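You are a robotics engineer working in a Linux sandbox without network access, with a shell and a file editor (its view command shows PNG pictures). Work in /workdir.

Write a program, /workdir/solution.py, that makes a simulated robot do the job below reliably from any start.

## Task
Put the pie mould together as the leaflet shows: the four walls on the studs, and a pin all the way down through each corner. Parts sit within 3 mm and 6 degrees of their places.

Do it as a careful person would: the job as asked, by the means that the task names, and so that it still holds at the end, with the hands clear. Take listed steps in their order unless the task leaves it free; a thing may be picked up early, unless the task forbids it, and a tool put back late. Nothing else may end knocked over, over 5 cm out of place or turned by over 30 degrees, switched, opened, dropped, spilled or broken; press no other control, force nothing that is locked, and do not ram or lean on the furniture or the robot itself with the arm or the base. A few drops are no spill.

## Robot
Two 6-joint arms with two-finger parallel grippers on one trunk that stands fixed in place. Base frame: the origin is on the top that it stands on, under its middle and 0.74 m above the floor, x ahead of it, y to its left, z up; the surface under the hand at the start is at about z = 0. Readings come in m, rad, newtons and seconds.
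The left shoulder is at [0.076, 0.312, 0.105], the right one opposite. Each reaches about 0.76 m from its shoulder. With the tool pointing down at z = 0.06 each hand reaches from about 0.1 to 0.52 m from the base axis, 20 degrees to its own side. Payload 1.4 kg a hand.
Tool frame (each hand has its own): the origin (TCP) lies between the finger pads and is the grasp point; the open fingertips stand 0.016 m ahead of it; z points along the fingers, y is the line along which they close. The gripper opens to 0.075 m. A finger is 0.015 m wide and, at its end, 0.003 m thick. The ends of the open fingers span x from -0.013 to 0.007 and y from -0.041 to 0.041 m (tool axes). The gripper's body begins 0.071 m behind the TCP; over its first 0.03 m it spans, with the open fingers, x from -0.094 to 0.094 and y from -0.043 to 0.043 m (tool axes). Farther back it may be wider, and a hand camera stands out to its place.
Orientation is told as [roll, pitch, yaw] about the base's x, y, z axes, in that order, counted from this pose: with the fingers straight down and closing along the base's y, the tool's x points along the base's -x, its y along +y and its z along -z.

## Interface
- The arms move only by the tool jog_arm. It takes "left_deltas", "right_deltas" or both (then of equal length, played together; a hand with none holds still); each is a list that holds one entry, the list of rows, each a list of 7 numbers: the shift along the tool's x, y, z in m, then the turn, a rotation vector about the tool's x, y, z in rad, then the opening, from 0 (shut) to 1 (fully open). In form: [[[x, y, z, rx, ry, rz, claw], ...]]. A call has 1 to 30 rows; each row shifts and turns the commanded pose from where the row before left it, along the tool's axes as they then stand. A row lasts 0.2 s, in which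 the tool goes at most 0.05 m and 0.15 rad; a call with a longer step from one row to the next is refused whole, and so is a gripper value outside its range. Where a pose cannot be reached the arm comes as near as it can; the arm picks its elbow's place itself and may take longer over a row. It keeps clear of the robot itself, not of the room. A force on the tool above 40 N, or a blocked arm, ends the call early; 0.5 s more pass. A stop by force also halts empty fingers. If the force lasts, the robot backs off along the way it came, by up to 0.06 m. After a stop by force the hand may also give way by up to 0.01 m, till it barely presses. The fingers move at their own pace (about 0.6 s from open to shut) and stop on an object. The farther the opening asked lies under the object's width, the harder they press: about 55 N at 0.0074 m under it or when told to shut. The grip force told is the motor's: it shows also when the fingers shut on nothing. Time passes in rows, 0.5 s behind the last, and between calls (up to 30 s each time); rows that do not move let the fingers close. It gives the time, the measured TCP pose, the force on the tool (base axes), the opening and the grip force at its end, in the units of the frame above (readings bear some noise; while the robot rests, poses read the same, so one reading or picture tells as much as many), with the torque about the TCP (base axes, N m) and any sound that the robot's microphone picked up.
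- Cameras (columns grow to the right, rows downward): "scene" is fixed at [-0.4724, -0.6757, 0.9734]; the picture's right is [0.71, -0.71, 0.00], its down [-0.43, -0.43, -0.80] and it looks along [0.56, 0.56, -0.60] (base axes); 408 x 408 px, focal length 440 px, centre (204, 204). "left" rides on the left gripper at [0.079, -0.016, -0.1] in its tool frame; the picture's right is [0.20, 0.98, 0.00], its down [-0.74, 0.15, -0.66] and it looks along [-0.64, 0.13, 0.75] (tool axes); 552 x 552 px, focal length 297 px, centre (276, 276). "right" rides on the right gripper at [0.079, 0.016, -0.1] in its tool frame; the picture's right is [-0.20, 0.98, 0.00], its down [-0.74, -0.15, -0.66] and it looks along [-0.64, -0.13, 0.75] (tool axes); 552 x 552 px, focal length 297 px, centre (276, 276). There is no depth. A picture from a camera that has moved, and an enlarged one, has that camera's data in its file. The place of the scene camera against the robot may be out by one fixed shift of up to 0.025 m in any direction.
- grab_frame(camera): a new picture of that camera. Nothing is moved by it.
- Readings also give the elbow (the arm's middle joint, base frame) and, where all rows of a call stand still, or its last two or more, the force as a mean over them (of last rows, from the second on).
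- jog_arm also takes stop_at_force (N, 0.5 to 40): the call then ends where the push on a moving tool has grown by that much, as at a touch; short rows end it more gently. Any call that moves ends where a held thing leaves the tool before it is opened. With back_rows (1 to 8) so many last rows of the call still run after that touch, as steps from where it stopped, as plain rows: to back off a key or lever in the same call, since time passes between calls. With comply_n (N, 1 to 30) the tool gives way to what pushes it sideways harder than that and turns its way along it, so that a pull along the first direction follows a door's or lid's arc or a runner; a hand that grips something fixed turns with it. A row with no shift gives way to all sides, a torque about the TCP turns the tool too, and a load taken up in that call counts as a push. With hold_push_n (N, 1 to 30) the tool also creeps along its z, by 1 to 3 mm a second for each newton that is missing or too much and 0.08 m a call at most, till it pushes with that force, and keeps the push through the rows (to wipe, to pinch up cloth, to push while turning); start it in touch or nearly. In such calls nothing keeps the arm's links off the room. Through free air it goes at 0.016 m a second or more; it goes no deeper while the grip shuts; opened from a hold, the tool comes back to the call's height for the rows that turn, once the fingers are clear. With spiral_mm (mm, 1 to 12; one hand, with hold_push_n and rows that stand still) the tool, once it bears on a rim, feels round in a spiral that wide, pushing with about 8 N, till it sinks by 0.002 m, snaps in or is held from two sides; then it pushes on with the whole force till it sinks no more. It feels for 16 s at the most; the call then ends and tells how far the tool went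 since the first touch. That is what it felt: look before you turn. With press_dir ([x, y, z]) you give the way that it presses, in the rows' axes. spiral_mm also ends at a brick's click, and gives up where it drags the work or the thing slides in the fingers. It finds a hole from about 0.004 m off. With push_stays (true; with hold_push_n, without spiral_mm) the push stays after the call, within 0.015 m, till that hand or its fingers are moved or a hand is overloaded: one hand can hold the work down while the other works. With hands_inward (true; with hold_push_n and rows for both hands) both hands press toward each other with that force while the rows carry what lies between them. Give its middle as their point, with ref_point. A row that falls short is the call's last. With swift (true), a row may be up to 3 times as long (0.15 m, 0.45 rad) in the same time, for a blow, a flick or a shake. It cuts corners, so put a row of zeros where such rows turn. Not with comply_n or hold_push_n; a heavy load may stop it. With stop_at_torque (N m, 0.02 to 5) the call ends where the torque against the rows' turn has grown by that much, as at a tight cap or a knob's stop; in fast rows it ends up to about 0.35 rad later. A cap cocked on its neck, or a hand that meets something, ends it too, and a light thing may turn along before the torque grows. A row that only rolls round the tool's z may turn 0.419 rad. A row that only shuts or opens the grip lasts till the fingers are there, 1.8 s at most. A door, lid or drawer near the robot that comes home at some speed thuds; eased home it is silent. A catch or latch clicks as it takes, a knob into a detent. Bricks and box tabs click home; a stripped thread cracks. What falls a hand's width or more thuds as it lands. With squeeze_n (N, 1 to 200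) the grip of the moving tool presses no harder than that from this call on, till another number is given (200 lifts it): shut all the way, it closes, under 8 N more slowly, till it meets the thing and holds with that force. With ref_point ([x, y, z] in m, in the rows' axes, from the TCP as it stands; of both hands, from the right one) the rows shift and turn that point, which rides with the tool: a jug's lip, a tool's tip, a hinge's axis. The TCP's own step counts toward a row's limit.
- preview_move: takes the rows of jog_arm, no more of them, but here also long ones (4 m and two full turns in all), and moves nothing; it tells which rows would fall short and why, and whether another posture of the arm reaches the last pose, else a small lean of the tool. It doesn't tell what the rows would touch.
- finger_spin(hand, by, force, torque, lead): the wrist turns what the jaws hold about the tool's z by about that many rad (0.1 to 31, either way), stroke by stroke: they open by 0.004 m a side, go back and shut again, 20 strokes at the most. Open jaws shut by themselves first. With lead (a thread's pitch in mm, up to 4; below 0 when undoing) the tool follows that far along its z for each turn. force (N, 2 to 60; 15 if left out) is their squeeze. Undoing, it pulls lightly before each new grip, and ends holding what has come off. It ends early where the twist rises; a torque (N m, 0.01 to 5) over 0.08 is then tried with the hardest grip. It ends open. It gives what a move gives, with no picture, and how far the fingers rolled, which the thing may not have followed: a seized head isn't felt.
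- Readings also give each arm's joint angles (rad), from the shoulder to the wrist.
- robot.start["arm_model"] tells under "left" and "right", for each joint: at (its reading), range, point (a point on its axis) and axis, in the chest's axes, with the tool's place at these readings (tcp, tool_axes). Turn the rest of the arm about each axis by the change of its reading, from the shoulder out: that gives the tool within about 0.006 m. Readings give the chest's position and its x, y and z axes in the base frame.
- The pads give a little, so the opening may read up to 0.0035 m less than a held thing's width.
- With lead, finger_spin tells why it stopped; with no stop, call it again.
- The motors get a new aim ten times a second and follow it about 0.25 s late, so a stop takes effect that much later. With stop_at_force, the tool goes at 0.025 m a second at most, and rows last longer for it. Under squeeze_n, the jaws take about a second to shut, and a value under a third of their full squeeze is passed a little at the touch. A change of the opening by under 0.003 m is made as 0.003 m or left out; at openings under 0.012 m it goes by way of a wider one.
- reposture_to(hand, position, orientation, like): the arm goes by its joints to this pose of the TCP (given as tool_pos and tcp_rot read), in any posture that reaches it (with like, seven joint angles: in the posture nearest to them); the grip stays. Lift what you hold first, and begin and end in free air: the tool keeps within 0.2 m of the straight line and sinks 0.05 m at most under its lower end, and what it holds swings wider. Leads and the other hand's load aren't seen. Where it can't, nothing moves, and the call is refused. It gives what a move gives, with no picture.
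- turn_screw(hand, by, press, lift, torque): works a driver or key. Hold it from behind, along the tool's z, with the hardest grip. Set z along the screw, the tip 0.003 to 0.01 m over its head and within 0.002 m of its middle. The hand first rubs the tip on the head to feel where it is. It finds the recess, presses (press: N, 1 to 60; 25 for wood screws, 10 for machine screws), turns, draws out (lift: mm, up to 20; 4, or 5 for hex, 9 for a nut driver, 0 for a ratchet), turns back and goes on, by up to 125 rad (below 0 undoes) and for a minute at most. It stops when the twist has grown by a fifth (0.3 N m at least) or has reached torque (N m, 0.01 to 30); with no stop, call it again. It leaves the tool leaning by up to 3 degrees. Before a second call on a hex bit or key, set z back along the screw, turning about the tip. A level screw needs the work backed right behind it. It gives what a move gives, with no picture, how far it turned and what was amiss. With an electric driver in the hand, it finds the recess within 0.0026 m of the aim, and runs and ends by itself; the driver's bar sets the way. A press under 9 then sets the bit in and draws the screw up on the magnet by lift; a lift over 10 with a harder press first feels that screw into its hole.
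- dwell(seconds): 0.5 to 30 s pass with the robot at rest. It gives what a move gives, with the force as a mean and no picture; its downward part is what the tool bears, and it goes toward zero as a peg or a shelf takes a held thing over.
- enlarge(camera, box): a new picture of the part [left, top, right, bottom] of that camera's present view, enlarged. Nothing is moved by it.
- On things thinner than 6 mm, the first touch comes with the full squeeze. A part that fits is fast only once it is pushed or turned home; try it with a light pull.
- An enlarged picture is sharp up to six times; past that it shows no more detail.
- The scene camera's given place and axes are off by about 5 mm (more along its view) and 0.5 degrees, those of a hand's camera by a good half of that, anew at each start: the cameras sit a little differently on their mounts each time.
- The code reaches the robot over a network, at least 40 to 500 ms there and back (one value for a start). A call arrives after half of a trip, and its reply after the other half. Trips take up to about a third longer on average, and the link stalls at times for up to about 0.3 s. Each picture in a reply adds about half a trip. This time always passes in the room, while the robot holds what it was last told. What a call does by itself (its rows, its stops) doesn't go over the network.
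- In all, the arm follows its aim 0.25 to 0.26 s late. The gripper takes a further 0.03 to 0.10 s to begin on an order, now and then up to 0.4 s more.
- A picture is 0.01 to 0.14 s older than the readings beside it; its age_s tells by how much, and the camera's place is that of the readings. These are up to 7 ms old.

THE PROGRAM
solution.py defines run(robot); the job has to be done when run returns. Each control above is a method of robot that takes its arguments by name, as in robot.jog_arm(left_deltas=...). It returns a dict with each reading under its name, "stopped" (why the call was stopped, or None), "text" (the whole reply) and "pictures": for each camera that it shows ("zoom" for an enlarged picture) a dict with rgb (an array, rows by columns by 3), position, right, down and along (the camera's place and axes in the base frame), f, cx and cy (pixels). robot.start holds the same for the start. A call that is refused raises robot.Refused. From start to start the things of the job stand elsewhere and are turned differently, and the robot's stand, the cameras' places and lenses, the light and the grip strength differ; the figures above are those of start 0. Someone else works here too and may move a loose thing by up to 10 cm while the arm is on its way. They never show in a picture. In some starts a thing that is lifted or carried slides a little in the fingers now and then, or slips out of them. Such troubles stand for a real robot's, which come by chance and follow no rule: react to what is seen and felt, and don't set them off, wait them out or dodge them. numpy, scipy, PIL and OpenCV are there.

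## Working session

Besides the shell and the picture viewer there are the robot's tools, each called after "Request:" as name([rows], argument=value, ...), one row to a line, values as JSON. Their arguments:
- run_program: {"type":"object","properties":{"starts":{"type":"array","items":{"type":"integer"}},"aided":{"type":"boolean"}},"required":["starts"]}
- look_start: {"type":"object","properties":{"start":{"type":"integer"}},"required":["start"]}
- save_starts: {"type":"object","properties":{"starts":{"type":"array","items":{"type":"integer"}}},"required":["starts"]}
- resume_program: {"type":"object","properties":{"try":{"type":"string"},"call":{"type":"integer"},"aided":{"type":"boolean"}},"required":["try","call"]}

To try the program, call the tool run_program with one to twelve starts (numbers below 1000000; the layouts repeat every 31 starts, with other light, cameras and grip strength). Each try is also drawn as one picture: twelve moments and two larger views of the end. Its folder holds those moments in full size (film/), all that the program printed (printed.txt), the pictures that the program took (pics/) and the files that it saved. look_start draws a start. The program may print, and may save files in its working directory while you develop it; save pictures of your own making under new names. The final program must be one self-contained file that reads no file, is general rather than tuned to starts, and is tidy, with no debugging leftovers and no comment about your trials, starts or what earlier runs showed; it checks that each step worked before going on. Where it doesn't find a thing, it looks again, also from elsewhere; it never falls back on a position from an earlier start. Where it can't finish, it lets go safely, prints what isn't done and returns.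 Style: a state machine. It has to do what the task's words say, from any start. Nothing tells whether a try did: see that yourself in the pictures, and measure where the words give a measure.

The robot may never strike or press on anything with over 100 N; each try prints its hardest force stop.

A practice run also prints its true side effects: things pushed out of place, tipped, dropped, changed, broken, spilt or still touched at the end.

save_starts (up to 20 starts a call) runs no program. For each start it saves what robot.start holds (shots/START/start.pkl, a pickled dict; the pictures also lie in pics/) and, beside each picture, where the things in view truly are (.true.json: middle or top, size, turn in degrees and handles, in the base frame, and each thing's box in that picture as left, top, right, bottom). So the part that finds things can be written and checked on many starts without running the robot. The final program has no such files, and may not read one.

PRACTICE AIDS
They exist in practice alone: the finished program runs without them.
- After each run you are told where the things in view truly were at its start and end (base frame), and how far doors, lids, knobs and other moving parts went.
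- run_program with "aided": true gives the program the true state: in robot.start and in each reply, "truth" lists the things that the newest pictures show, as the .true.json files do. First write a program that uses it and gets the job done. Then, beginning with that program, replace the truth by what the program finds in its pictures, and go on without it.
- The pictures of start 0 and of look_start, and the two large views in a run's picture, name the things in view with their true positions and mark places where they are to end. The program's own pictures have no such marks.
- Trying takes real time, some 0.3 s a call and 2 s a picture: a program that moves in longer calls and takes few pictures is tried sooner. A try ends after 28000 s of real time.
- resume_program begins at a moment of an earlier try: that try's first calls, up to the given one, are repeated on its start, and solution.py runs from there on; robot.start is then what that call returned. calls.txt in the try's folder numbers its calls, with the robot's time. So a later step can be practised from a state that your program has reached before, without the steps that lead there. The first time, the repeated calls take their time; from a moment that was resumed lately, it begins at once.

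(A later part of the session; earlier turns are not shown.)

```bash
cd /workdir && cat src/h_job.py
```

```text
# ------------------------------------------------------------------ the job, as a state machine

SURVEY = np.array([(-0.8, -0.25, 1.75, 1.45, 0.0, 0.0), (-0.03, -0.22, 1.63, 1.4, 0.76, -1.82),
                   (0.79, -0.56, 2.08, 1.47, 0.76, -1.83), (0.95, -0.2, 1.76, 1.49, 0.61, -1.37),
                   (0.01, -0.29, 1.7, 1.48, -0.69, 1.58), (-0.31, -0.06, 1.67, 1.46, -0.69, 1.86),
                   (-0.92, -0.36, 1.52, 1.47, -0.32, 1.81)])
# Heights over its place at which a part is lined up by eye, how closely, and how it goes on down.
PAUSES = {LONG_WALL: (0.018, 0.018), SHORT_WALL: (0.034, 0.016), PIN: (0.062, 0.062)}
ALIGNED = {LONG_WALL: 0.9 * MM, SHORT_WALL: 0.9 * MM, PIN: 1.2 * MM}
PRESS = 0.003
DESCENT = {LONG_WALL: (-PRESS,), SHORT_WALL: (-PRESS,), PIN: (0.038, 0.012, -PRESS)}
FINGER_POINTS = np.array([(0, 0, 0.016), (0.02, 0, 0), (-0.02, 0, 0)])
MOST_SETBACKS = 15


class Job:
    """The states are the methods from survey to give_up; each returns the next one."""

    def __init__(self, robot):
        self.scene = Scene(robot)
        self.rig, self.belief, self.planner = self.scene.rig, self.scene.belief, Planner(self.scene)
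        self.step, self.place, self.searches = None, None, 0

    def run(self):
        state, setbacks = self.survey, 0
        while state and setbacks < MOST_SETBACKS + 4:
            try:
                state = state()
            except (Setback, self.rig.robot.Refused) as trouble:
                print(f'Setback in {state.__name__}: {trouble}.')
                setbacks += 1
                state = self.recover if setbacks < MOST_SETBACKS else self.give_up
        undone = [f'{len(self.scene.free_slots(shape))} of {count} {NAMES[shape]}s'
                  for shape, count in NEEDED.items() if self.scene.free_slots(shape)]
        print('Not in place: ' + ', '.join(undone) if undone else 'The pie mould is put together.')

    def survey(self):
        """Look over the whole table with both hands' cameras, from other places each time."""
        arms, views = self.rig.arms, []
        if self.scene.bodies:
            for arm in arms:
                self.park(arm)
        else:
            self.rig.play({arm: [arm.q - (0, 0.3, 0, 0, 0, 0)] for arm in arms})
        for arm in arms:
            self.rig.set_opening(arm, 0)
        for q in SURVEY + (REST - SURVEY) * self.scene.rng.uniform(0, 0.25 * min(self.searches, 1), SURVEY.shape):
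            self.rig.play({arm: [mirrored(arm, q)] for arm in arms})
            views += [self.scene.capture(arm) for arm in arms]
        self.rig.play({arm: [mirrored(arm, REST)] for arm in arms})
        self.searches += 1
        self.scene.discover(views)
        return self.inspect if self.scene.fitted() else self.choose

    def choose(self):
        """Take the leaflet's steps in their order."""
        if self.scene.missing() and self.searches < 2:
            return self.survey
        for shape in NEEDED:
            slots = self.scene.free_slots(shape)
            parts = [part for part in self.scene.every(shape) if part.slot is None]
            if slots and not parts:
                self.searches = 1
                raise Setback(f'a {NAMES[shape]} is not to be seen')
            if slots:
                in_the_way = [part for part in parts if self.scene.in_mould(part)]
                self.step = self.planner.next_step(in_the_way or parts, slots)
                return self.fetch
        return self.inspect

    def fetch(self):
        """Look closely at the part, take it and lift it."""
        part, arm = self.step.part, self.step.arm
        self.park(self.rig.other(arm))
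        if not self.spot(arm, part, corners(part)):
            self.lose(part)
        self.step = self.planner.next_step([part], [self.step.slot])
        arm = self.step.arm
        self.park(self.rig.other(arm))
        self.grasp(arm, part, self.step.grip)
        lifted = shift(z=LIFT[part.shape]) @ arm.pose
        if part.shape is PIN and self.step.grip.upright:
            self.ease_out(arm, part)
        self.rig.glide(arm, lifted)
        return self.carry

    def carry(self):
        """See how the part sits in the fingers, and decide what the hand can do with it."""
        arm, part = self.step.arm, self.step.part
        if not (self.look(arm, [part], corners(part))[part].seen or self.spot(self.rig.other(arm), part, corners(part))):
            return self.set_aside
        if not self.step.grip.upright:
            return self.hand_over
        options = []
        for slot in self.scene.free_slots(part.shape):
            costs, places = self.planner.slot_costs(arm, part, slot, inv(part.local)[None])
            options.append((costs[0] + 5 * (slot != self.step.slot), slot, places[0]))
        cost, slot, self.place = min(options, key=lambda option: option[0])
        if cost == np.inf or (slot != self.step.slot and part.shape in WALLS and cost > DETOUR):
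            return self.set_aside
        self.step.slot = slot
        return self.line_up

    def hand_over(self):
        """Pass a part that was lying to the other hand, which takes it from its top."""
        giver, part, width = self.step.arm, self.step.part, self.step.grip.width
        taker, meeting = self.rig.other(giver), self.planner.meeting(self.step, inv(part.local))
        if meeting is None:
            return self.set_aside
        posture, grip = meeting
        self.park(taker)
        self.travel(giver, posture)
        self.look(giver, [part])
        if not self.spot(taker, part, corners(part)):
            return self.set_aside
        self.grasp(taker, part, grip)
        self.step.arm, self.step.grip = taker, grip
        self.let_go(giver, width + 0.016)
        self.park(giver)
        return self.carry

    def set_aside(self):
        """Put the part down on a free spot, to take it anew."""
        self.put_down()
        return self.choose

    def line_up(self):
        """Bring the part over its place and line it up there, watched by both cameras."""
        arm, part, floor = self.step.arm, self.step.part, self.scene.floor
        helper, (first, last) = self.rig.other(arm), PAUSES[part.shape]
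        guides = [floor] + (self.scene.hinge_walls(self.place) if part.shape is PIN else [])
        for wall in guides[1:]:
            self.belief.loosen(wall, SEATED[wall.shape] / 2)
        self.travel(arm, arm.solve(self.tool_over(HOVER[part.shape])))
        self.look(arm, guides + [part])
        if self.misalignment(HOVER[part.shape]) > 0.015:
            return self.carry
        self.descend(first + 0.004, 0.01)
        lane = arm.solve(np.array([*backed(self.tool_over(0), 0, 1), self.tool_over(0.04)]))
        self.rig.settle(arm, self.tool_over(first), self.aim_points(), ALIGNED[part.shape])
        if not self.spot(helper, part, apply(part.pose, AIM_POINTS[part.shape]), guides, lane):
            raise Setback(f'the {NAMES[part.shape]} is not to be seen in the fingers')
        self.look(arm, guides + [part], apply(part.pose, AIM_POINTS[part.shape]))
        for _ in range(5):
            if self.misalignment(last) > 0.015:
                raise Setback(f'the {NAMES[part.shape]} or the mould has moved')
            if self.misalignment(last) < ALIGNED[part.shape]:
                break
            self.rig.settle(arm, self.tool_over(last), self.aim_points(), 0.6 * MM)
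            self.watch_both(guides)
        return self.lower

    def lower(self):
        """Lower the part into its place, and let go once it is down."""
        arm, part, floor = self.step.arm, self.step.part, self.scene.floor
        for height in DESCENT[part.shape]:
            self.descend(height)
            if height == DESCENT[PIN][0]:
                self.watch_both([floor])
                if self.misalignment(height) > 0.006:
                    raise Setback('the pin has missed the hole')
        self.belief.loosen(floor, PUSHED / 150)
        if part.shape in WALLS:
            self.watch_both([floor])
            if self.scene.berth(part, floor, SLOTS[part.shape], 1.5) is None:
                raise Setback(f'the {NAMES[part.shape]} does not sit on the studs')
        self.belief.put(part, floor, self.place, SEATED[part.shape])
        self.let_go(arm, RELEASE)
        return self.check

    def check(self):
        """See that the part sits in its place now that the fingers are off it."""
        part, helper = self.step.part, self.rig.other(self.step.arm)
        if not self.sitting(helper, [part]):
            self.examine(helper, part)
        part.slot = self.step.slot
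        return self.choose

    def inspect(self):
        """Go over all fitted parts again."""
        doubtful = self.scene.fitted()
        for arm in self.rig.arms:
            if doubtful:
                self.park(self.rig.other(arm))
                self.watch(arm, doubtful, np.vstack([corners(part) for part in doubtful]))
                sitting = self.sitting(arm, doubtful)
                doubtful = [part for part in doubtful if part not in sitting]
        for part in doubtful:
            self.examine(max(self.rig.arms, key=lambda arm: arm.side * part.pose[Y, 3]), part)
        return self.choose if any(map(self.scene.free_slots, NEEDED)) else self.finish

    def finish(self):
        """Take the hands clear."""
        for arm in self.rig.arms:
            self.park(arm)

    def recover(self):
        """Get clear of everything, and go on with what the hands still hold."""
        self.get_clear()
        if not any(arm.load for arm in self.rig.arms):
            return self.choose
        part, grip = self.step.part, self.step.grip
        slid = from_twist(to_twist(part.local @ grip.pose) * (1, 0, 1, 0, 1, 0))
        self.belief.put(part, self.step.arm, slid @ inv(grip.pose), grip.doubt)
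        return self.carry

    def give_up(self):
        self.get_clear()
        if any(arm.load for arm in self.rig.arms):
            self.put_down()
        return self.finish

    # Looks that the states share.

    def look(self, arm, bodies, points=None):
        """Take a picture, enlarged around the points, and fit the bodies in it."""
        view = self.scene.capture(arm, points)
        return {body: self.scene.observe(view, body) for body in bodies}

    def watch(self, arm, bodies, points, keep_off=None, shun=()):
        self.rig.set_opening(arm, 0)
        posture = self.planner.viewpoint(arm, bodies, points, keep_off, shun)
        if posture is not None:
            self.travel(arm, posture)

    def spot(self, arm, part, points, guides=(), keep_off=None):
        """Look at a part, from elsewhere too if need be, and tell whether it was seen."""
        bodies, shun = [*guides, part], []
        holder = [part.parent] if part.parent in self.scene.bodies and part.parent not in guides else []
        for attempt in range(3):
            self.watch(arm, bodies, points, keep_off, shun)
            if self.look(arm, holder + bodies, None if attempt == 1 else points)[part].seen:
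                return True
            shun.append(arm.camera.pose[:3, 3])
        return False

    def watch_both(self, guides):
        arm, part = self.step.arm, self.step.part
        points = apply(part.pose, AIM_POINTS[part.shape])
        fits = [self.look(each, guides + [part], points) for each in (self.rig.other(arm), arm)]
        for body in (self.scene.floor, part):
            if not any(fit[body].seen for fit in fits):
                raise Setback(f'the {NAMES[body.shape]} is not where it should be')

    def sitting(self, arm, parts):
        """Those of the parts that a new picture shows all the way down in their places."""
        view = self.scene.capture(arm, np.vstack([corners(part) for part in parts]))
        self.scene.observe(view, self.scene.floor)
        return [part for part in parts if self.scene.sits(view, part)]

    def examine(self, arm, part):
        """Look closely at a part that should sit in its place, from several sides if need be."""
        self.park(self.rig.other(arm))
        shun = []
        for _ in range(3):
            self.watch(arm, [self.scene.floor, part], corners(part), shun=shun)
            if self.sitting(arm, [part]):
                return
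            shun.append(arm.camera.pose[:3, 3])
        part.slot = None
        self.belief.loosen(part, STUCK[part.shape] + ASKEW / 4)
        raise Setback(f'the {NAMES[part.shape]} does not sit in its place')

    def lose(self, part):
        self.scene.forget(part)
        self.searches = 0
        raise Setback(f'the {NAMES[part.shape]} is not where it was')

    # Moves that the states share.

    def tool_over(self, height):
        """The tool's pose with the held part at this height over its place."""
        shape, aside = self.step.part.shape, (0, 0)
        if shape is SHORT_WALL and height > 0.03:
            aside = 0.006 * self.place[:2, Y]  # clear of the long walls' ends
        if shape is PIN:
            walls = [wall for wall in self.scene.hinge_walls(self.place) if wall.shape is SHORT_WALL or height < 0.03]
            aside = self.scene.lead_in(self.place, walls)
        return self.scene.floor.pose @ shift(*aside, height) @ self.place @ inv(self.step.part.local)

    def descend(self, height, step=0.004):
        arm, T = self.step.arm, self.tool_over(height)
        self.rig.glide(arm, T, step)
        if self.rig.miss(arm, T, self.aim_points())[:, Z].mean() > 0.008:
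            raise Setback(f'the {NAMES[self.step.part.shape]} does not go down')

    def aim_points(self):
        return apply(self.step.part.local, AIM_POINTS[self.step.part.shape])

    def misalignment(self, height):
        return norm(self.rig.miss(self.step.arm, self.tool_over(height), self.aim_points())[:, :2]).max()

    def travel(self, arm, goal):
        """Go through free air, and send an idle other arm out of the way if need be."""
        if joint_room(goal) < 0:
            raise Setback(f'the {arm.name} arm cannot reach that far')
        self.rig.drop_trim(arm)
        other = self.rig.other(arm)
        may_yield = other.load is None and not np.array_equal(goal, mirrored(arm, REST))
        if may_yield and self.planner.gaps(arm, goal[None], arm.hand(), [], self.planner.volume(other)) < 0.03:
            self.park(other)
        try:
            path = self.planner.route(arm, goal)
        except Setback:
            if not may_yield:
                raise
            self.park(other)
            path = self.planner.route(arm, goal)
        self.rig.play({arm: np.repeat(path, 2, 0)}, 0.6 if arm.load else 1.0)

    def park(self, arm):
        if norm(self.rig.aimed(arm) - mirrored(arm, REST)) > 0.05:
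            self.travel(arm, mirrored(arm, REST))

    def grasp(self, arm, part, grip):
        """Come at the part along the fingers, look once more, and shut them on it."""
        self.rig.set_opening(arm, grip.opening)
        self.travel(arm, arm.solve(part.pose @ grip.pose @ shift(z=-STAND_OFF)))
        fit, T = self.look(arm, [part])[part], part.pose @ grip.pose
        off = norm(self.rig.miss(arm, T @ shift(z=-STAND_OFF), FINGER_POINTS)).max()
        if off > 0.015 or (fit.count > 25 and fit.quality < 0.33):
            raise Setback(f'the {NAMES[part.shape]} has moved')
        self.rig.settle(arm, T @ shift(z=-0.032), FINGER_POINTS, 1.5 * MM)
        self.rig.glide(arm, T @ shift(z=PRESS * grip.grounded), 0.006)
        if not grip.grounded:
            self.rig.settle(arm, T, FINGER_POINTS, 1.2 * MM)
        self.rig.grip(arm, 0)
        if not self.rig.holds(arm) or abs(self.rig.width[arm] - grip.width) > 5 * MM:
            grip.cost += 0.5
            self.let_go(arm, grip.opening)
            raise Setback(f'the fingers missed the {NAMES[part.shape]}')
        self.belief.put(part, arm, inv(grip.pose), grip.doubt)
        arm.load, self.rig.other(arm).load = part, None

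    def ease_out(self, arm, pin):
        """Rock a pin as it rises; wedged in its hole, it would lift the board and weigh the arm down."""
        low, high = arm.pose, shift(z=0.022) @ arm.pose
        for attempt in range(3):
            if attempt:
                self.rig.glide(arm, low)
            self.rig.rock(arm, (pin.pose @ shift(z=-0.052))[:3, 3], 0.012)
            self.rig.glide(arm, high)
            if self.rig.miss(arm, high, FINGER_POINTS)[:, Z].mean() > -0.004:
                break

    def let_go(self, arm, opening):
        arm.load = None
        self.rig.grip(arm, opening)
        self.rig.glide(arm, arm.pose @ shift(z=-STAND_OFF))

    def put_down(self):
        arm, part = self.step.arm, self.step.part
        place = self.planner.spare_place(self.step)
        self.travel(arm, arm.solve(shift(z=HOVER[part.shape]) @ place @ inv(part.local)))
        self.spot(self.rig.other(arm), part, corners(part))
        height = 0.038 if part.shape is PIN else 0.012
        self.rig.settle(arm, shift(z=height) @ place @ inv(part.local), self.aim_points(), 1 * MM)
        self.rig.glide(arm, shift(z=-PRESS) @ place @ inv(part.local), 0.004)
        self.belief.put(part, None, place, spread(2, 2))
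        self.let_go(arm, self.step.grip.width + RELEASE)

    def get_clear(self):
        """Open empty hands and draw them back, then lift what is held out of harm's way."""
        for arm in sorted(self.rig.arms, key=lambda arm: arm.load is not None):
            if arm.load and not self.rig.holds(arm):
                part, arm.load = arm.load, None
                self.lose(part)
            if arm.load is None and self.rig.holds(arm):
                self.rig.grip(arm, self.rig.width[arm] + RELEASE)
            if self.planner.gaps(arm, arm.q[None], arm.hand(), self.scene.besides(arm.load)) < 0.012:
                ways = shift(z=np.array([0.07, 0.035])) @ arm.pose if arm.load else backed(arm.pose, 1, 0.5)
                for way in ways[joint_room(arm.solve(ways)) > 0.01][:1]:
                    self.rig.glide(arm, way)


def run(robot):
    Job(robot).run()
```

```bash
cd /workdir && cat src/e_rig.py src/f_scene.py
```

```text
# ------------------------------------------------------------------ driving the robot

JOINT_STICTION = np.array([2.5, 4.0, 7.0, 5.0, 2.0, 2.5]) * 1e-3


class Setback(Exception):
    """A step didn't go as planned."""


def between(A, B, share):
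    step = to_twist(inv(A) @ B)
    return A @ from_twist(step * share)


def size_of(T):
    """How far and by what angle a motion goes."""
    twist = to_twist(T)
    return norm(twist[:3]), norm(twist[3:])


def read_tool(reply, name):
    rotation = Rotation.from_euler('xyz', reply[name + '_tcp_rot'])
    return pose(rotation, reply[name + '_tool_pos']) @ TOOL_DOWN


def read_camera(picture):
    axes = np.transpose([picture['right'], picture['down'], picture['along']])
    return pose(Rotation.from_matrix(axes), picture['position'])


class Rig:
    """Turns joint paths into rows, and keeps the arms' readings up to date."""

    def __init__(self, robot, belief):
        self.robot, self.arms = robot, []
        # An arm's aim is what it was told, less the trim that makes up for its sag.
        self.told, self.aim, self.claw, self.width, self.skew = {}, {}, {}, {}, {}
        for name, side in SIDES.items():
            tool = read_tool(robot.start, name)
            arm = Arm(belief, name, inverse(side, tool))
            self.arms.append(arm)
            self.told[arm], self.aim[arm], self.claw[arm], self.width[arm] = tool, tool, 1.0, FULL_OPENING
            # A camera's given place is off from the tool's readings by a fixed shift and turn.
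            given, meant = read_camera(robot.start['pictures'][name]), tool @ MOUNTS[name]
            self.skew[arm] = meant[:3, :3] @ given[:3, :3].T, meant[:3, 3] - given[:3, 3]

    def other(self, arm):
        return self.arms[1 - self.arms.index(arm)]

    def state(self):
        return [(arm.q, arm.opening) for arm in self.arms]

    def restore(self, state):
        for arm, (q, opening) in zip(self.arms, state):
            arm.moved_to(q)
            arm.opening = opening

    def aimed(self, arm):
        return inverse(arm.side, self.aim[arm])

    def drop_trim(self, arm):
        self.aim[arm] = self.told[arm]

    def _rows(self, arm, postures, pace):
        """Tool poses, one for each row, that pass through the postures."""
        poses, q = [], self.aimed(arm)
        for goal in postures:
            for count in range(1, 500):
                stretch = forward(arm.side, np.linspace(q, goal, count + 1))
                sizes = np.array([size_of(step) for step in inv(stretch[:-1]) @ stretch[1:]])
                if (sizes < np.multiply(pace, (0.048, 0.145))).all():
                    break
            poses, q = poses + list(stretch[1:]), goal
        return poses

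    def play(self, paths, pace=1.0, **options):
        """Move arms together through lists of postures."""
        poses = {arm: self._rows(arm, path, pace) for arm, path in paths.items()}
        length = max(map(len, poses.values()))
        for first in range(0, length, 30):
            deltas = {}
            for arm, own in poses.items():
                rows = []
                for i in range(first, min(first + 30, length)):
                    target = own[min(i, len(own) - 1)]
                    step = to_twist(inv(self.aim[arm]) @ target)
                    rows.append([*step.tolist(), self.claw[arm]])
                    self.aim[arm], self.told[arm] = target, self.told[arm] @ from_twist(step)
                deltas[arm.name + '_deltas'] = [rows]
            reply = self.robot.jog_arm(**deltas, **options)
            self._take_in(reply)
            trouble = reply['stopped'] or next((key for key in reply if 'reach' in key), None)
            if trouble:
                for arm in paths:
                    self.aim[arm] = self.told[arm] = read_tool(reply, arm.name)
                raise Setback(trouble)

    def _take_in(self, reply):
        for arm in self.arms:
            arm.moved_to(inverse(arm.side, read_tool(reply, arm.name)))
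            self.width[arm] = reply[arm.name + '_grip_width']
            arm.opening = max(self.width[arm], 0 if arm.load is None else 3 * MM)

    def line(self, arm, T, step=0.01):
        """Postures along the straight way from the aim to the true tool pose T."""
        start = arm.pose_at(self.aimed(arm))
        far, angle = size_of(inv(start) @ T)
        count = int(max(far / step, angle / (6 * step))) + 1
        postures = arm.solve(np.array([between(start, T, (i + 1) / count) for i in range(count)]))
        if joint_room(postures).min() < -0.005:
            raise Setback(f'the {arm.name} arm cannot reach that far')
        return postures

    def glide(self, arm, T, step=0.01, **options):
        """Go straight to T, leading each joint by what its friction would leave it behind."""
        postures = self.line(arm, T, step)
        lead = JOINT_STICTION * np.tanh((postures[-1] - arm.q) / 0.003)
        self.play({arm: [*(postures + lead), postures[-1] + lead, postures[-1]]}, **options)

    def rock(self, arm, pivot, rise):
        """Raise the tool while it wobbles about a point."""
        phase, pivot = np.linspace(0, 4 * np.pi, 13), shift(*pivot)
        wobble = turn(X, 2 * DEG * np.cos(phase)) @ turn(Y, 2 * DEG * np.sin(phase))
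        postures = arm.solve(shift(z=rise * phase / phase[-1]) @ pivot @ wobble @ inv(pivot) @ arm.pose)
        self.play({arm: np.clip(postures[np.isfinite(postures).all(1)], JOINT_LOW + 0.02, JOINT_HIGH - 0.02)})

    def miss(self, arm, T, points):
        """How far points that ride with the tool are from where they would be with it at T."""
        return apply(arm.pose, points) - apply(T, points)

    def settle(self, arm, T, points, tolerance):
        """Glide to T again and again until the readings agree."""
        for _ in range(4):
            if norm(self.miss(arm, T, points) * (1, 1, 0.6)).max() < tolerance:
                break
            self.glide(arm, T)
            self.aim[arm] = between(self.aim[arm], forward(arm.side, arm.q), 0.35)

    def set_opening(self, arm, opening):
        """The fingers go there with the arm's next move."""
        self.claw[arm] = float(np.clip(opening / FULL_OPENING, 0, 1))
        arm.opening = max(arm.opening, min(opening, FULL_OPENING))

    def grip(self, arm, opening, **options):
        self.set_opening(arm, opening)
        self.play({arm: [self.aimed(arm)] * 2}, **options)

    def holds(self, arm):
        return self.claw[arm] == 0 and self.width[arm] > 1.2 * MM

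    def lens(self, arm):
        picture = self.robot.start['pictures'][arm.name]
        return Lens(arm.camera.pose, picture['f'], (picture['cx'], picture['cy']), len(picture['rgb']))

    def picture(self, arm, box=None):
        if box is None:
            picture = self.robot.grab_frame(camera=arm.name)['pictures'][arm.name]
        else:
            picture = self.robot.enlarge(camera=arm.name, box=box)['pictures']['zoom']
        camera, (skew, offset) = read_camera(picture), self.skew[arm]
        camera[:3, :3], camera[:3, 3] = skew @ camera[:3, :3], camera[:3, 3] + offset
        arm.moved_to(inverse(arm.side, camera @ inv(MOUNTS[arm.name])))
        return picture


# ------------------------------------------------------------------ finding and following things

NEEDED = {LONG_WALL: 2, SHORT_WALL: 2, PIN: 4}
NAMES = {FLOOR: 'mould floor', LONG_WALL: 'long wall', SHORT_WALL: 'short wall', PIN: 'pin',
         LEAFLET: 'leaflet', **{shape: 'parts board' for shape in STANDS}}
TILTS = {LONG_WALL: (0, 90, -100), SHORT_WALL: (0, 90, -95), PIN: (93,)}
TABLE_AREA = np.array([(0.08, -0.62), (0.68, 0.72)])
FINEST_ZOOM = 3 / MM

# How far a part may be off when it sits in its place, when it has stuck on its way down and when it
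# lies askew; how a thing may be pushed over the table, and how it may slide between the pads.
SEATED = {LONG_WALL: spread((0.6, 0.6, 0.15), (0.5, 0.1, 0.6)),
          SHORT_WALL: spread((0.6, 0.6, 0.15), (0.8, 0.3, 1.8)), PIN: spread((0.9, 0.9, 0.3), (1, 1, 8))}
STUCK = {LONG_WALL: spread((1.5, 1.5, 4), (3, 2, 1)), SHORT_WALL: spread((1.5, 1.5, 4), (3, 4, 2)),
         PIN: spread((0.1, 0.1, 6), 0.1)}
ASKEW = spread(3, 4)
PUSHED, SLID = spread((8, 8, 0.3), (0.1, 0.1, 6)), spread((3.5, 0.1, 3.5), (0.2, 6, 0.2))


def resting(shape, tilt):
    """The pose of a shape that is tilted so far and rests with its middle over the origin."""
    T = turn(X, tilt * DEG) @ shift(*-shape.extent.mean(0))
    return shift(z=-(apply(T, shape.points)[:, Z] - abs(shape.radius)).min()) @ T


def corners(body):
    return apply(body.pose, body.shape.corners)


def evidence(fit):
    return (fit.quality - 0.33) * np.sqrt(fit.count)


class Scene:
    """The bodies whose places are known, and the looking that keeps them known."""

    def __init__(self, robot):
        self.belief, self.rng = Belief(), np.random.default_rng(0)
        self.rig, self.bodies, self.lost = Rig(robot, self.belief), [], []

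    @property
    def floor(self):
        return self.every(FLOOR)[0]

    def every(self, *shapes):
        return [body for body in self.bodies if body.shape in shapes]

    def besides(self, *bodies):
        return [body for body in self.bodies if body not in bodies]

    def fitted(self):
        return [body for body in self.bodies if body.slot is not None]

    def missing(self):
        return [shape for shape in NAMES if len(self.every(shape)) < NEEDED.get(shape, 1)]

    def free_slots(self, shape):
        taken = [part.slot for part in self.every(shape)]
        return [slot for slot in range(NEEDED[shape]) if slot not in taken]

    def in_mould(self, part):
        middle = apply(inv(self.floor.pose), corners(part)).mean(0)
        return (abs(middle[:2]) < FLOOR.extent[1, :2] + 0.01).all()

    def add(self, shape, T, cov):
        self.bodies.append(Body(self.belief, None, T, cov, shape))
        return self.bodies[-1]

    def forget(self, part):
        self.bodies.remove(part)
        self.lost.append((part.shape, part.pose))

    def berth(self, part, holder, places, lenience):
        """Which of the places in the holder's frame the part is at, if any."""
        points = SEAT_POINTS[part.shape]
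        misses = apply(inv(holder.pose) @ part.pose, points) - apply(places, points)
        misses[..., Z] *= np.where(misses[..., Z] < 0, 0.4, 1)
        found = np.flatnonzero((norm(misses / (2.8 * MM, 2.8 * MM, 2 * MM)) < lenience).all(1))
        return int(found[0]) if len(found) else None

    def seat(self, part, lenience=1.0):
        """Tie a part to the slot or the post in which it is seen to sit."""
        holders = [(self.floor, SLOTS[part.shape])]
        holders += [(board, STANDS[board.shape]) for board in self.every(*STANDS) if part.shape is PIN]
        for holder, places in holders:
            index = self.berth(part, holder, places, lenience)
            if index is not None:
                spin = heading(inv(holder.pose @ places[index]) @ part.pose) * (part.shape is PIN)
                self.belief.put(part, holder, places[index] @ turn(Z, spin), SEATED[part.shape])
                part.slot = index if holder is self.floor else None

    def hinge_walls(self, place):
        """The fitted walls whose knuckles take a pin at this place."""
        return [wall for wall in self.fitted() if wall.shape in WALLS and (inv(wall.local) @ place)[Y, 3] > 0]

    def lead_in(self, place, walls):
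        """How far beside its place a pin meets the knuckles of these walls, as they stand."""
        offsets = []
        for wall in walls:
            along, up = (CORNER[Y], WALL_TOP) if wall.shape is SHORT_WALL else (CORNER[X], WALL_TOP / 2)
            mouths = apply(wall.local, np.array([(x, KNUCKLE_OUT, up) for x in (-along, along)]) * MM)
            offsets.append(min(mouths[:, :2] - place[:2, 3], key=norm))
        return np.mean(offsets, 0) if offsets else np.zeros(2)

    # Following known things.

    def mask_robot(self, lens, arm):
        lens.pose = arm.camera.pose
        lens.uncover()
        for each in self.rig.arms:
            links = arm_balls(each.side, each.q + each.error, body_balls(each.side))
            lens.cover([apply(each.pose, piece) for piece in hand_pieces(each.opening)],
                       carry(each.stand.pose, links[:LINK_BALLS] if each is arm else links))

    def looks_of(self, body):
        """The shape to match for a body, and the bodies that may hide it."""
        parts = self.fitted() if body.shape is FLOOR else []
        return Assembly(body, parts) if parts else body.shape, self.besides(body, *parts)

    def foresee(self, arm, q, bodies):
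        """What a picture from this posture would tell about each of the bodies."""
        present, arm.q = arm.q, q
        lens = self.rig.lens(arm)
        self.mask_robot(lens, arm)
        outlines = [Outline(lens, body.shape, body.pose, self.besides(body)) for body in bodies]
        arm.q = present
        return [(outline.pull.T * outline.trust(0.5)) @ outline.pull for outline in outlines]

    def capture(self, arm, points=None):
        """A picture, enlarged around the points where they fill little of it."""
        box = None
        if points is not None:
            lens, seen = self.rig.lens(arm), apply(inv(arm.camera.pose), points)
            pixels, scale = lens.pixels(seen), lens.f / max(seen[:, Z].mean(), 0.05)
            side = max(np.ptp(pixels, axis=0).max() + 0.09 * scale, lens.size * scale / FINEST_ZOOM)
            if side < 0.75 * lens.size:
                corner = np.clip((pixels.min(0) + pixels.max(0) - side) / 2, 0, lens.size - side).astype(int)
                box = [*corner.tolist(), *(corner + int(side)).tolist()]
        view = View(self.rig.picture(arm, box), arm, self.rig.state())
        self.mask_robot(view, arm)
        return view

    def observe(self, view, body, may_move=True):
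        """Fit a body in a view and learn from it."""
        camera, (shape, screens) = view.arm.camera, self.looks_of(body)
        view.pose = camera.pose
        slack = self._slack(view, body) if may_move else None
        if slack is not None and body.parent in self.rig.arms:
            self.belief.loosen(body, slack / 100)
        cov = 2 * self.belief.doubt(camera, body) + spread(0.4, 0.3)
        fit = fit_shape([view], shape, body.pose, cov, screens, self.rng)
        # The less likely the pose that was found, the clearer its edges have to be.
        change = to_twist(inv(body.pose) @ fit.pose)
        fit.quality -= np.clip(0.01 * (change @ np.linalg.solve(cov, change) - 6), 0, 0.1)
        if slack is not None and fit.count > 12 and fit.quality < 0.66:
            near = fit_shape([view], shape, body.pose, cov + slack, screens, self.rng)
            rivals = [near] if near.quality > max(fit.quality + 0.07, 0.49) else []
            if max(fit.quality, near.quality) < 0.55:
                far = [fit_shape([view], shape, T, cov + slack / 2, screens, self.rng)
                       for T in self._far_guesses(view, body)]
                rivals += [other for other in far if other.quality > max(fit.quality + 0.12, 0.5)
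                           and other.count > 0.3 * len(body.shape.points)
                           and self._has_room(body.shape, other.pose, screens)]
            rivals = [other for other in rivals if other.count > 0.6 * fit.count]
            if rivals:
                fit = max(rivals, key=evidence)
                body.local = body.local @ inv(body.pose) @ fit.pose
                self.belief.loosen(body, slack)
        if fit.seen:
            self.belief.fuse(camera, body, fit)
        return fit

    def sits(self, view, part):
        """Whether a view shows the part all the way down, though the fit starts from higher up."""
        view.pose, points = view.arm.camera.pose, SEAT_POINTS[part.shape]
        cov = self.belief.doubt(view.arm.camera, part) + spread(0.4, 0.3) + STUCK[part.shape]
        fit = fit_shape([view], part.shape, part.pose @ shift(z=4 * MM), cov, self.besides(part), self.rng)
        miss = apply(inv(self.floor.pose) @ fit.pose, points) - apply(part.local, points)
        return fit.seen and miss[:, Z].max() < 2.5 * MM and norm(miss[:, :2]).max() < 3 * MM

    def _slack(self, view, body):
        """How a body may have moved since it was last seen, if the view can tell."""
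        if body.parent is None:
            return transfer(PUSHED, inv(body.pose) @ shift(*corners(body).mean(0)))
        if body.parent in self.rig.arms:
            return None if body.shape is PIN and body.parent is view.arm else transfer(SLID, inv(body.local))
        return ASKEW if body.parent is self.floor and body.slot is None else None

    def _far_guesses(self, view, body):
        """Where a body may be that has swung in the fingers or was moved by someone."""
        if body.parent in self.rig.arms:
            return body.parent.pose @ turn(Y, np.array([-40, -18, 18, 40]) * DEG) @ body.local
        if body.parent is not None:
            return []
        centre = corners(body).mean(0)[:2]
        chart = Chart([view], centre - 0.13, centre + 0.13)
        return [T for _, T in chart.search(body.shape, shift(*-centre) @ body.pose, 0, 3, 75 * DEG)]

    # Finding missing things.

    def review(self, views, bodies, may_move=False):
        """Go through earlier views again, to learn where their cameras were."""
        present = self.rig.state()
        for view in views:
            self.rig.restore(view.state)
            view.pose = view.arm.camera.pose
            for body in bodies:
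                if len(Outline(view, body.shape, body.pose).weight) > 70:
                    self.observe(view, body, may_move)
            self.mask_robot(view, view.arm)
        self.rig.restore(present)

    def discover(self, views):
        """Add the missing things that the views show, the large ones first."""
        known = FLOOR not in self.missing()
        if not known and not self._find_floor(views):
            return
        self.review(views, self.every(FLOOR, *STANDS), known)
        boards = [shape for shape in STANDS if shape in self.missing()]
        if boards:
            chart = self._chart(views)
            guesses = [(shape, T) for shape in boards for _, T in chart.search(shape, np.eye(4), 0, 3)]
            self._admit(views, guesses, spread((8, 8, 0.3), (0.05, 0.05, 2)), 2 * PUSHED)
            self.review(views, self.every(FLOOR, *STANDS))
        if LEAFLET in self.missing():
            guesses = [(LEAFLET, T) for _, T in self._chart(views).search(LEAFLET, LEAFLET_REST, 0.5, 2)]
            self._admit(views, guesses, spread((8, 25, 4), 2), spread(4, 1))
        self._find_parts(views, WALLS)
        if PIN in self.missing():
            guesses = [(PIN, T) for board in self.every(*STANDS) for T in board.pose @ STANDS[board.shape]]
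            self._admit(views, guesses, spread(2, (2, 2, 8)), spread(2, 3))
        self._find_parts(views, (PIN,))

    def _find_floor(self, views):
        """The arms' errors aren't known yet, so each view is searched on its own."""
        found = []
        for view in views:
            _, T = Chart([view], *TABLE_AREA).search(FLOOR, np.eye(4), 0.4, 1)[0]
            found.append(fit_shape([view], FLOOR, T, spread(12, 4), (), self.rng))
            if sum(evidence(fit) > 4 for fit in found) > 1:
                break
        fit = max(found, key=evidence)
        if evidence(fit) > 3:
            T = shift(*fit.pose[:2, 3]) @ turn(Z, heading(fit.pose))
            return self.add(FLOOR, T, spread((25, 25, 0.3), (0.05, 0.05, 5)))

    def _find_parts(self, views, shapes):
        """Search again after each find, as the edges of a clear part may have outshone another."""
        shapes = [shape for shape in shapes if shape in self.missing()]
        if not shapes:
            return
        chart, guesses = self._chart(views), [(shape, T) for shape, T in self.lost if shape in shapes][-2:]
        for shape in shapes:
            found = [guess for tilt, height in product(TILTS[shape], (0, BOARD_TOP * MM))
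                     for guess in chart.search(shape, shift(z=height) @ resting(shape, tilt), 0, 4)]
            guesses += [(shape, T) for _, T in sorted(found, key=lambda guess: -guess[0])[:16]]
        known = len(self.bodies)
        self._admit(views, guesses, spread(4, 3.5), spread(2.5, 2))
        if len(self.bodies) > known:
            self._find_parts(views, shapes)

    def _chart(self, views):
        """A chart without the edges that known bodies account for."""
        for view in views:
            for body in self.bodies:
                if body.shape is LEAFLET:
                    view.cover([corners(body)])
                else:
                    view.cover_edges(Outline(view, body.shape, body.pose, self.besides(body)))
        return Chart(views, *TABLE_AREA)

    def _admit(self, views, guesses, doubt, cov):
        """Fit each guess to all views, and add the clearest that have room among the known bodies."""
        fits = [(shape, fit_shape(views, shape, T, doubt, self.bodies, self.rng)) for shape, T in guesses]
        for shape, fit in fits:
            if shape not in NEEDED:
                apart = [fit_shape([view], shape, fit.pose, spread(5, 1), self.bodies, self.rng)
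                         for view in views]
                fit.quality = np.average([f.quality for f in apart], weights=[f.count + 1e-9 for f in apart])
        for shape, fit in sorted(fits, key=lambda pair: -evidence(pair[1])):
            if shape in self.missing() and evidence(fit) > 1.5 and self._has_room(shape, fit.pose, self.bodies):
                body = self.add(shape, fit.pose, cov)
                if shape in NEEDED:
                    self.seat(body, 2.5)

    def _has_room(self, shape, T, bodies):
        points = shape.points[shape.points[:, Z] > -0.025]
        for body in bodies:
            own = apply(inv(body.pose) @ T, points)
            low, high = body.shape.extent
            if body.shape is shape or (body.slot is None and (shape in NEEDED) == (body.shape in NEEDED)):
                clash = ((own > low - 2 * MM) & (own < high + 2 * MM)).all(1)
            else:
                clash = body.shape.distance(own) < -3.5 * MM
            if clash.mean() > 0.06:
                return False
        return shape not in NEEDED or apply(T, points)[:, Z].min() > -8 * MM
```

```bash
cd /workdir && cat src/c_vision.py src/d_filter.py
```

```text
# ------------------------------------------------------------------ matching outlines to edges

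BEARINGS = 12


class Lens:
    """A camera's pose and projection, and the pixels that the robot itself doesn't cover."""

    def __init__(self, T, f, centre, size):
        self.pose, self.f, self.centre, self.size = T, f, np.array(centre) - 0.5, size
        self.uncover()

    def uncover(self):
        self.free, self._maps = np.ones((self.size, self.size), np.uint8), {}

    def pixels(self, points):
        return points[..., :2] / np.maximum(points[..., 2:], 1e-4) * self.f + self.centre

    def shows(self, pixels):
        cell = np.clip(np.round(pixels), 0, self.size - 1).astype(int)
        inside = ((pixels > 2) & (pixels < self.size - 3)).all(-1)
        return inside & (self.free[cell[..., 1], cell[..., 0]] > 0)

    def cover(self, pieces, balls=np.zeros((0, 4))):
        """Mask convex pieces and balls."""
        back = inv(self.pose)
        for piece in pieces:
            piece = apply(back, piece)
            if piece[:, Z].min() > 0.01:
                hull = cv2.convexHull(np.round(self.pixels(piece)).astype(np.int32))
                cv2.fillConvexPoly(self.free, hull, 0)
                cv2.polylines(self.free, [hull], True, 0, int(0.022 * self.f) + 1)
        balls = carry(back, balls)
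        for ball in balls[balls[:, Z] > balls[:, 3]]:
            cv2.circle(self.free, self.pixels(ball[:3]).astype(int).tolist(),
                       int(ball[3] / ball[Z] * self.f), 0, -1)

    def cover_edges(self, outline):
        half = 0.5 * outline.spacing[:, None] * outline.tangents
        strokes = np.stack([outline.pixels - half, outline.pixels + half], 1)
        cv2.polylines(self.free, list(np.round(strokes).astype(np.int32)), False, 0, 3)


class View(Lens):
    """A picture, the arms' readings when it was taken, and the edge maps that are made from it."""

    def __init__(self, picture, arm, state):
        self.rgb, self.arm, self.state = np.asarray(picture['rgb'], np.uint8), arm, state
        super().__init__(arm.camera.pose, picture['f'], (picture['cx'], picture['cy']), len(self.rgb))
        lab = cv2.cvtColor(self.rgb.astype(np.float32) / 255, cv2.COLOR_RGB2Lab)
        self.lab = cv2.GaussianBlur(lab * np.float32([1, 1.3, 1.3]), (0, 0), 0.7)

    def edge_maps(self, reach):
        if reach not in self._maps:
            self._maps[reach] = (127 * self.bearing_maps(np.eye(4), reach)).astype(np.int8)
        return self._maps[reach]

    def bearing_maps(self, plane, reach):
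        """For each bearing in a plane: how clearly an edge that runs so passes within reach."""
        gx, gy = cv2.Sobel(self.lab, cv2.CV_32F, 1, 0) / 8, cv2.Sobel(self.lab, cv2.CV_32F, 0, 1) / 8
        cos2, sin2 = (gy * gy - gx * gx).sum(2), -2 * (gx * gy).sum(2)
        power = np.hypot(cos2, sin2) + 1e-6
        strength, cos2, sin2 = power / (power + 16) * self.free, cos2 / power, sin2 / power
        u, v = ((np.arange(self.size) - self.centre[:, None]) / self.f).astype(np.float32)
        maps = []
        for way in (plane @ turn(Z, np.arange(BEARINGS) * np.pi / BEARINGS))[:, :3, X].astype(np.float32):
            x, y = way[X] - u * way[Z], way[Y] - v[:, None] * way[Z]
            agreement = (cos2 * (x * x - y * y) + sin2 * (2 * x * y)) / (x * x + y * y + 1e-9)
            edges = cv2.dilate(strength * np.exp(3 * agreement - 3), np.ones((2 * int(0.7 * reach) + 1,) * 2))
            maps.append(cv2.GaussianBlur(edges, (0, 0), 0.7 * reach))
        maps = np.array(maps)
        maps -= 0.7 * maps.mean(0)
        maps[:, [0, -1]] = maps[:, :, [0, -1]] = 0
        return maps


def bearing_of(ways):
    return np.round(np.arctan2(ways[:, Y], ways[:, X]) * BEARINGS / np.pi).astype(int) % BEARINGS


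class Outline:
    """The edge points of a shape at a pose that a camera sees past the screens (other bodies)."""

    def __init__(self, lens, shape, at, screens=(), clip=True):
        T = inv(lens.pose) @ at
        eye = inv(T)[:3, 3]
        own = shape.outline(eye)
        seen = apply(T, own)
        keep = np.flatnonzero((seen[:, Z] > 0.02) & (lens.shows(lens.pixels(seen)) | (not clip)))
        keep = keep[~shape.hides(eye, own[keep])]
        for screen in screens:
            back = inv(screen.pose) @ lens.pose
            keep = keep[~screen.shape.hides(back[:3, 3], apply(back, seen[keep]))]
        own, seen = own[keep], seen[keep]
        self.group, self.pixels, self.scale = shape.group[keep], lens.pixels(seen), lens.f / seen[:, Z]
        slope = np.concatenate([np.tile(np.eye(2), (len(keep), 1, 1)),
                                -seen[:, :2, None] / seen[:, None, 2:]], 2) @ T[:3, :3]
        tangent = np.einsum('nij,nj->ni', slope, shape.along[keep])
        length = norm(tangent) + 1e-9
        self.tangents = tangent / length[:, None]
        self.normals = self.tangents[:, ::-1] * (-1, 1)
        self.weight = np.minimum(1, 1.2 * length)
        self.spacing = shape.step * self.weight * self.scale
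        slope = slope * self.scale[:, None, None]
        self.motion = np.concatenate([slope, np.cross(own[:, None], slope)], 2)
        self.pull = np.einsum('ni,nij->nj', self.normals, self.motion)

    def trust(self, found, blur=0.0):
        """Weights of the points' offsets; points on one edge share much of their error."""
        found = found * self.weight
        crowd = np.bincount(self.group, found, 1)[self.group]
        return found / (1 + crowd / 10) / (0.6 + blur ** 2 + (0.4 * MM * self.scale) ** 2)

    def peaks(self, view, reach):
        """Offsets and strengths of the edges that cross each point's normal."""
        steps = np.arange(-reach - 0.5, reach + 0.75, 0.5)
        profile = 0
        for aside in (-1, 0, 1):
            at = (self.pixels + aside * self.tangents)[:, None] + steps[:, None] * self.normals[:, None]
            profile = profile + cv2.remap(view.lab, at.astype(np.float32), None, cv2.INTER_LINEAR,
                                          borderMode=cv2.BORDER_REPLICATE)
        slope = norm(profile[:, 2:] - profile[:, :-2]) / 3
        before, here, after = slope[:, :-2], slope[:, 1:-1], slope[:, 2:]
        top = (here > before) & (here >= after)
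        offsets = steps[2:-2] + top * 0.25 * (before - after) / np.minimum(before - 2 * here + after, -1e-6)
        # An edge in the picture belongs to the nearest of the model's parallel edges.
        across = self.normals @ self.pixels.T - (self.normals * self.pixels).sum(1)[:, None]
        along = abs(self.tangents @ self.pixels.T - (self.tangents * self.pixels).sum(1)[:, None])
        rival = ((abs(self.normals @ self.normals.T) > 0.97) & (along < 0.6 * self.spacing[:, None])
                 & (abs(across) > 0.3 + 0.12 * along))
        high = np.where(rival & (across > 0), across, 99).min(1)[:, None] / 2
        low = np.where(rival & (across < 0), across, -99).max(1)[:, None] / 2
        clear = np.clip(np.minimum(high, -low)[:, 0] / 1.5, 0.3, 1)
        return offsets, top * here ** 2 / (here ** 2 + 9) * (offsets < high) * (offsets > low), clear


@dataclass
class Fit:
    """A pose, what the edges tell about it, and which share of how many edge points was found."""
    pose: np.ndarray
    information: np.ndarray
    gradient: np.ndarray
    quality: float = 0.0
    count: float = 0.0

    @property
    def seen(self):
        return self.count > 15 and self.quality > 0.42


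def rough_fit(views, shape, T, cov, screens, rng):
    """Random search within the covariance for the pose whose outline lies best on edges."""
    for _ in range(2):
        root = np.linalg.cholesky(cov + 1e-14 * np.eye(6))
        outlines = {view: Outline(view, shape, T, screens, clip=len(views) > 1) for view in views}
        outlines = {view: outline for view, outline in outlines.items() if len(outline.weight) >= 8}
        if not outlines:
            break
        motions = np.vstack([outline.motion for outline in outlines.values()]) @ root
        wander = np.sqrt(np.median((motions ** 2).sum(2)))
        some = slice(None, None, max(1, len(motions) // (90 + 40 * len(outlines))))
        tries = rng.standard_normal((int(np.clip(150 * wander, 400, 4000)), 6))
        tries[0] = 0
        for step in (0.35, 0.2, 0.1, 0.05, 0):
            score = weight = 0
            for view, outline in outlines.items():
                moved = tries.astype(np.float32) @ (outline.motion[some] @ root).reshape(-1, 6).T
                at = outline.pixels[some] + moved.reshape(len(tries), -1, 2)
                at = np.clip(at + 0.5, 0, view.size - 1).astype(np.int32)
                maps = view.edge_maps(4 if wander > 20 else 2)
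                found = maps[bearing_of(outline.tangents[some]), at[..., 1], at[..., 0]]
                score, weight = score + found @ outline.weight[some], weight + outline.weight[some].sum()
            best = tries[np.argsort(0.003 * (tries ** 2).sum(1) - score / weight / 127)[:16]]
            tries = np.vstack([best, np.repeat(best, 25, 0) + step * rng.standard_normal((400, 6))])
        T, cov = T @ from_twist(root @ best[0]), cov * (5 / wander) ** 2
        if wander < 10:
            break
    return T


def fine_fit(views, shape, T, expected, cov, screens):
    """Pull the outline onto the edges near it, against the expected pose and its covariance."""
    prior = np.linalg.inv(cov + 1e-14 * np.eye(6))
    for least_blur in (2.5, 1.6, 1.1, 0.8):
        sights = []
        for view in views:
            outline = Outline(view, shape, T, screens)
            if len(outline.weight) >= 8:
                blur = max(least_blur, np.sqrt(least_blur) * 0.3 * MM * np.median(outline.scale))
                sights.append((outline, blur, *outline.peaks(view, int(3 * blur + 1))))
        if not sights:
            return Fit(T, np.zeros((6, 6)), np.zeros(6))
        drawn, step = prior @ to_twist(inv(T) @ expected), np.zeros(6)
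        for _ in range(4):
            information = gradient = found = count = 0
            for outline, blur, offsets, strength, clear in sights:
                match = strength * np.exp(-0.5 * ((offsets - (outline.pull @ step)[:, None]) / blur) ** 2)
                total = match.sum(1) + 1e-9
                pull = outline.pull.T * outline.trust(clear * total / (total + 0.15), blur - 0.8)
                information = information + pull @ outline.pull
                gradient = gradient + pull @ ((match * offsets).sum(1) / total)
                found, count = found + match.max(1) @ (outline.weight * clear), count + outline.weight @ clear
            step = np.linalg.solve(information + prior, gradient + drawn)
        T = T @ from_twist(step)
    return Fit(T, information, gradient - information @ step, found / count, count)


def fit_shape(views, shape, T, cov, screens, rng):
    return fine_fit(views, shape, rough_fit(views, shape, T, cov, screens, rng), T, cov, screens)


class Chart:
    """Views laid over each other on level planes; edges at a plane's height line up on it."""
    CELL, LAYER, BORDER = 0.004, 0.006, 60

    def __init__(self, views, low, high):
        self.low, self._levels, self.sheets = np.array(low), {}, {}
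        self.cells = ((high - self.low) / self.CELL).astype(int)
        for view in views:
            grey = np.clip((42 - norm(view.lab[..., 1:])) / 24, 0, 1)
            maps = np.vstack([view.bearing_maps(inv(view.pose), 2), grey[None]])
            self.sheets[view] = (127 * maps + 128).astype(np.uint8)

    def level(self, layer):
        """Edge maps, and last a map of how far the colour is from wood's."""
        if layer not in self._levels:
            axes = (low + self.CELL * np.arange(-self.BORDER, count + self.BORDER)
                    for low, count in zip(self.low, self.cells))
            points = np.insert(np.stack(np.meshgrid(*axes), -1), Z, layer * self.LAYER, -1)
            total, weight = 0, np.float32(0.3)
            for view, sheets in self.sheets.items():
                seen = apply(inv(view.pose), points)
                pixels = view.pixels(seen).astype(np.float32)
                share = np.float32(view.shows(pixels) * np.minimum(1, 0.4 / norm(seen)) ** 3)
                maps = np.float32([cv2.remap(sheet, pixels, None, cv2.INTER_NEAREST) for sheet in sheets])
                total, weight = total + share * (maps - 128), weight + share
            self._levels[layer] = total / (127 * weight)
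        return self._levels[layer]

    def search(self, shape, rest, grey, count, turning=np.pi):
        """The best (score, pose) for a shape that rests like this, anywhere and turned up to so far."""
        points, along = apply(rest, shape.points), shape.along @ rest[:3, :3].T
        above = inv(rest)[:3] @ (0.02, 0.03, 1, 1)
        level = (abs(along[:, Z]) < 0.3) & (points[:, Z] < 0.09)
        keep = np.flatnonzero(level & ~shape.hides(above, shape.outline(above)))
        keep = keep[np.linspace(0, len(keep) - 1, min(len(keep), 70)).astype(int)]
        low, high = shape.boxes[0]
        face = apply(rest, low + (high - low) * np.random.default_rng(0).uniform(0.1, 0.9, (16, 3)))
        points = np.vstack([points[keep], face[face[:, Z] < 0.09]])
        weights = np.where(np.arange(len(points)) < len(keep), 1 / len(keep), grey / (len(points) - len(keep)))
        layers = np.round(points[:, Z] / self.LAYER).astype(int)
        columns, rows = self.cells
        steps = 2 * int(turning * (160 * norm(points[:, :2]).max() + 4))
        best, best_heading = np.full((rows, columns), -1, np.float32), np.zeros((rows, columns))
        for angle in np.linspace(-turning, turning, steps, endpoint=False):
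            cells = np.round(apply(turn(Z, angle), points) / self.CELL).astype(int) + self.BORDER
            channels = np.full(len(points), -1)
            channels[:len(keep)] = bearing_of(apply(turn(Z, angle), along[keep]))
            score = np.zeros((rows, columns), np.float32)
            for (x, y, _), layer, channel, weight in zip(cells, layers, channels, weights):
                cv2.scaleAdd(self.level(layer)[channel, y:y + rows, x:x + columns], weight, score, score)
            best_heading[score > best] = angle
            best = np.maximum(best, score)
        found = []
        for _ in range(count):
            y, x = np.unravel_index(best.argmax(), best.shape)
            place = shift(*(self.low + self.CELL * np.array((x, y)))) @ turn(Z, best_heading[y, x])
            found.append((best[y, x], place @ rest))
            cv2.circle(best, (int(x), int(y)), 7, -1, -1)
        return found


# ------------------------------------------------------------------ what is known, and how well

JOINT_OFFSET = np.array([0.7, 0.8, 0.9, 3.0, 2.4, 3.4]) * DEG
JOINT_WANDER = np.array([0.08, 0.12, 0.15, 0.25, 0.2, 0.25]) * DEG


class Body:
    """Something with an uncertain pose relative to its parent (None: the base frame)."""

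    def __init__(self, belief, parent, T, cov, shape=None):
        self.parent, self.local, self.shape, self.slot = parent, T, shape, None
        self.block = belief.add(self, cov)

    @property
    def pose(self):
        return self.local if self.parent is None else self.parent.pose @ self.local

    def motion(self, size):
        """How its pose (as a twist in the base frame) depends on the filter's states."""
        J = np.zeros((6, size)) if self.parent is None else self.parent.motion(size)
        J[:, self.block] += adjoint(self.pose)
        return J

    def correct(self, change):
        self.local = self.local @ from_twist(change[self.block])


class Arm:
    """An arm whose true joint angles are its readings, a fixed offset and a part that wanders."""

    def __init__(self, belief, name, q):
        self.name, self.side, self.q, self.belief = name, SIDES[name], q, belief
        self.offset, self.wander = np.zeros(6), np.zeros(6)
        self.block = belief.add(self, np.diag(np.r_[JOINT_OFFSET, JOINT_WANDER] ** 2))
        self.stand = Body(belief, None, shift(z=-2 * MM) @ turn(Y, -0.5 * DEG),
                          spread((11, 6, 3), (0.45, 0.55, 0.01)))
        self.camera = Body(belief, self, MOUNTS[name], spread(3, 0.35))
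        self.opening, self.load = FULL_OPENING, None

    @property
    def error(self):
        return self.offset + self.wander

    @property
    def pose(self):
        return self.pose_at(self.q)

    def pose_at(self, q):
        return self.stand.pose @ forward(self.side, q + self.error)

    def solve(self, T):
        """The joint readings at which the tool truly stands at T."""
        return inverse(self.side, inv(self.stand.pose) @ T) - self.error

    def hand(self):
        """Balls of the hand and what it holds, in the tool frame."""
        balls = hand_balls(self.side, self.opening)
        if self.load is None:
            return balls
        return np.vstack([balls, carry(self.load.local, self.load.shape.balls)])

    def balls(self, q, hand):
        return carry(self.stand.pose, arm_balls(self.side, q + self.error, hand))

    def motion(self, size):
        frames = joint_frames(self.side, self.q + self.error)
        screws = [adjoint(self.stand.pose @ frame)[:, 3 + axis] for frame, (axis, _) in zip(frames, LINKS)]
        J = self.stand.motion(size)
        J[:, self.block] = np.tile(np.transpose(screws), 2)
        return J

    def correct(self, change):
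        self.offset = self.offset + change[self.block][:6]
        self.wander = self.wander + change[self.block][6:]

    def moved_to(self, q):
        kept = np.exp(-norm(q - self.q) / 1.5 - 0.003)
        self.q, self.wander = q, kept * self.wander
        self.belief.fade(self.block[6:], kept, np.diag(JOINT_WANDER ** 2) * (1 - kept ** 2))


class Belief:
    """Kalman filter over the errors of all arms and bodies."""

    def __init__(self):
        self.members, self.cov = [], np.zeros((0, 0))

    def add(self, member, cov):
        block = len(self.cov) + np.arange(len(cov))
        self.members.append(member)
        self.cov = np.pad(self.cov, (0, len(cov)))
        self.fade(block, 0, cov)
        return block

    def fade(self, block, kept, cov):
        self.cov[block] *= kept
        self.cov[:, block] *= kept
        self.cov[np.ix_(block, block)] += cov

    def put(self, body, parent, T, cov):
        body.parent, body.local = parent, T
        self.fade(body.block, 0, cov)

    def loosen(self, body, cov):
        self.fade(body.block, 1, cov)

    def relate(self, a, b):
        """b's pose in a's frame, and how its twist depends on the states."""
        size = len(self.cov)
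        return inv(a.pose) @ b.pose, adjoint(inv(b.pose)) @ (b.motion(size) - a.motion(size))

    def doubt(self, a, b):
        G = self.relate(a, b)[1]
        return G @ self.cov @ G.T

    def fuse(self, a, b, fit):
        """Take in a measurement of b's pose, made with a taken to be where it is believed."""
        measured = inv(a.pose) @ fit.pose
        damping = np.linalg.inv(np.eye(6) + fit.information @ spread(0.12, 0.08))
        information, gradient = damping @ fit.information, damping @ fit.gradient
        change = np.zeros(len(self.cov))
        for _ in range(3):
            T, G = self.relate(a, b)
            miss = to_twist(inv(measured) @ T) - G @ change
            step = self.gain(G, information) @ (gradient - information @ miss) - change
            change += step
            for member in self.members:
                member.correct(step)
        self.learn(G, information)

    def gain(self, G, information):
        return self.cov @ G.T @ np.linalg.inv(np.eye(6) + information @ G @ self.cov @ G.T)

    def learn(self, G, information):
        cov = self.cov - self.gain(G, information) @ information @ G @ self.cov
        self.cov = (cov + cov.T) / 2
```

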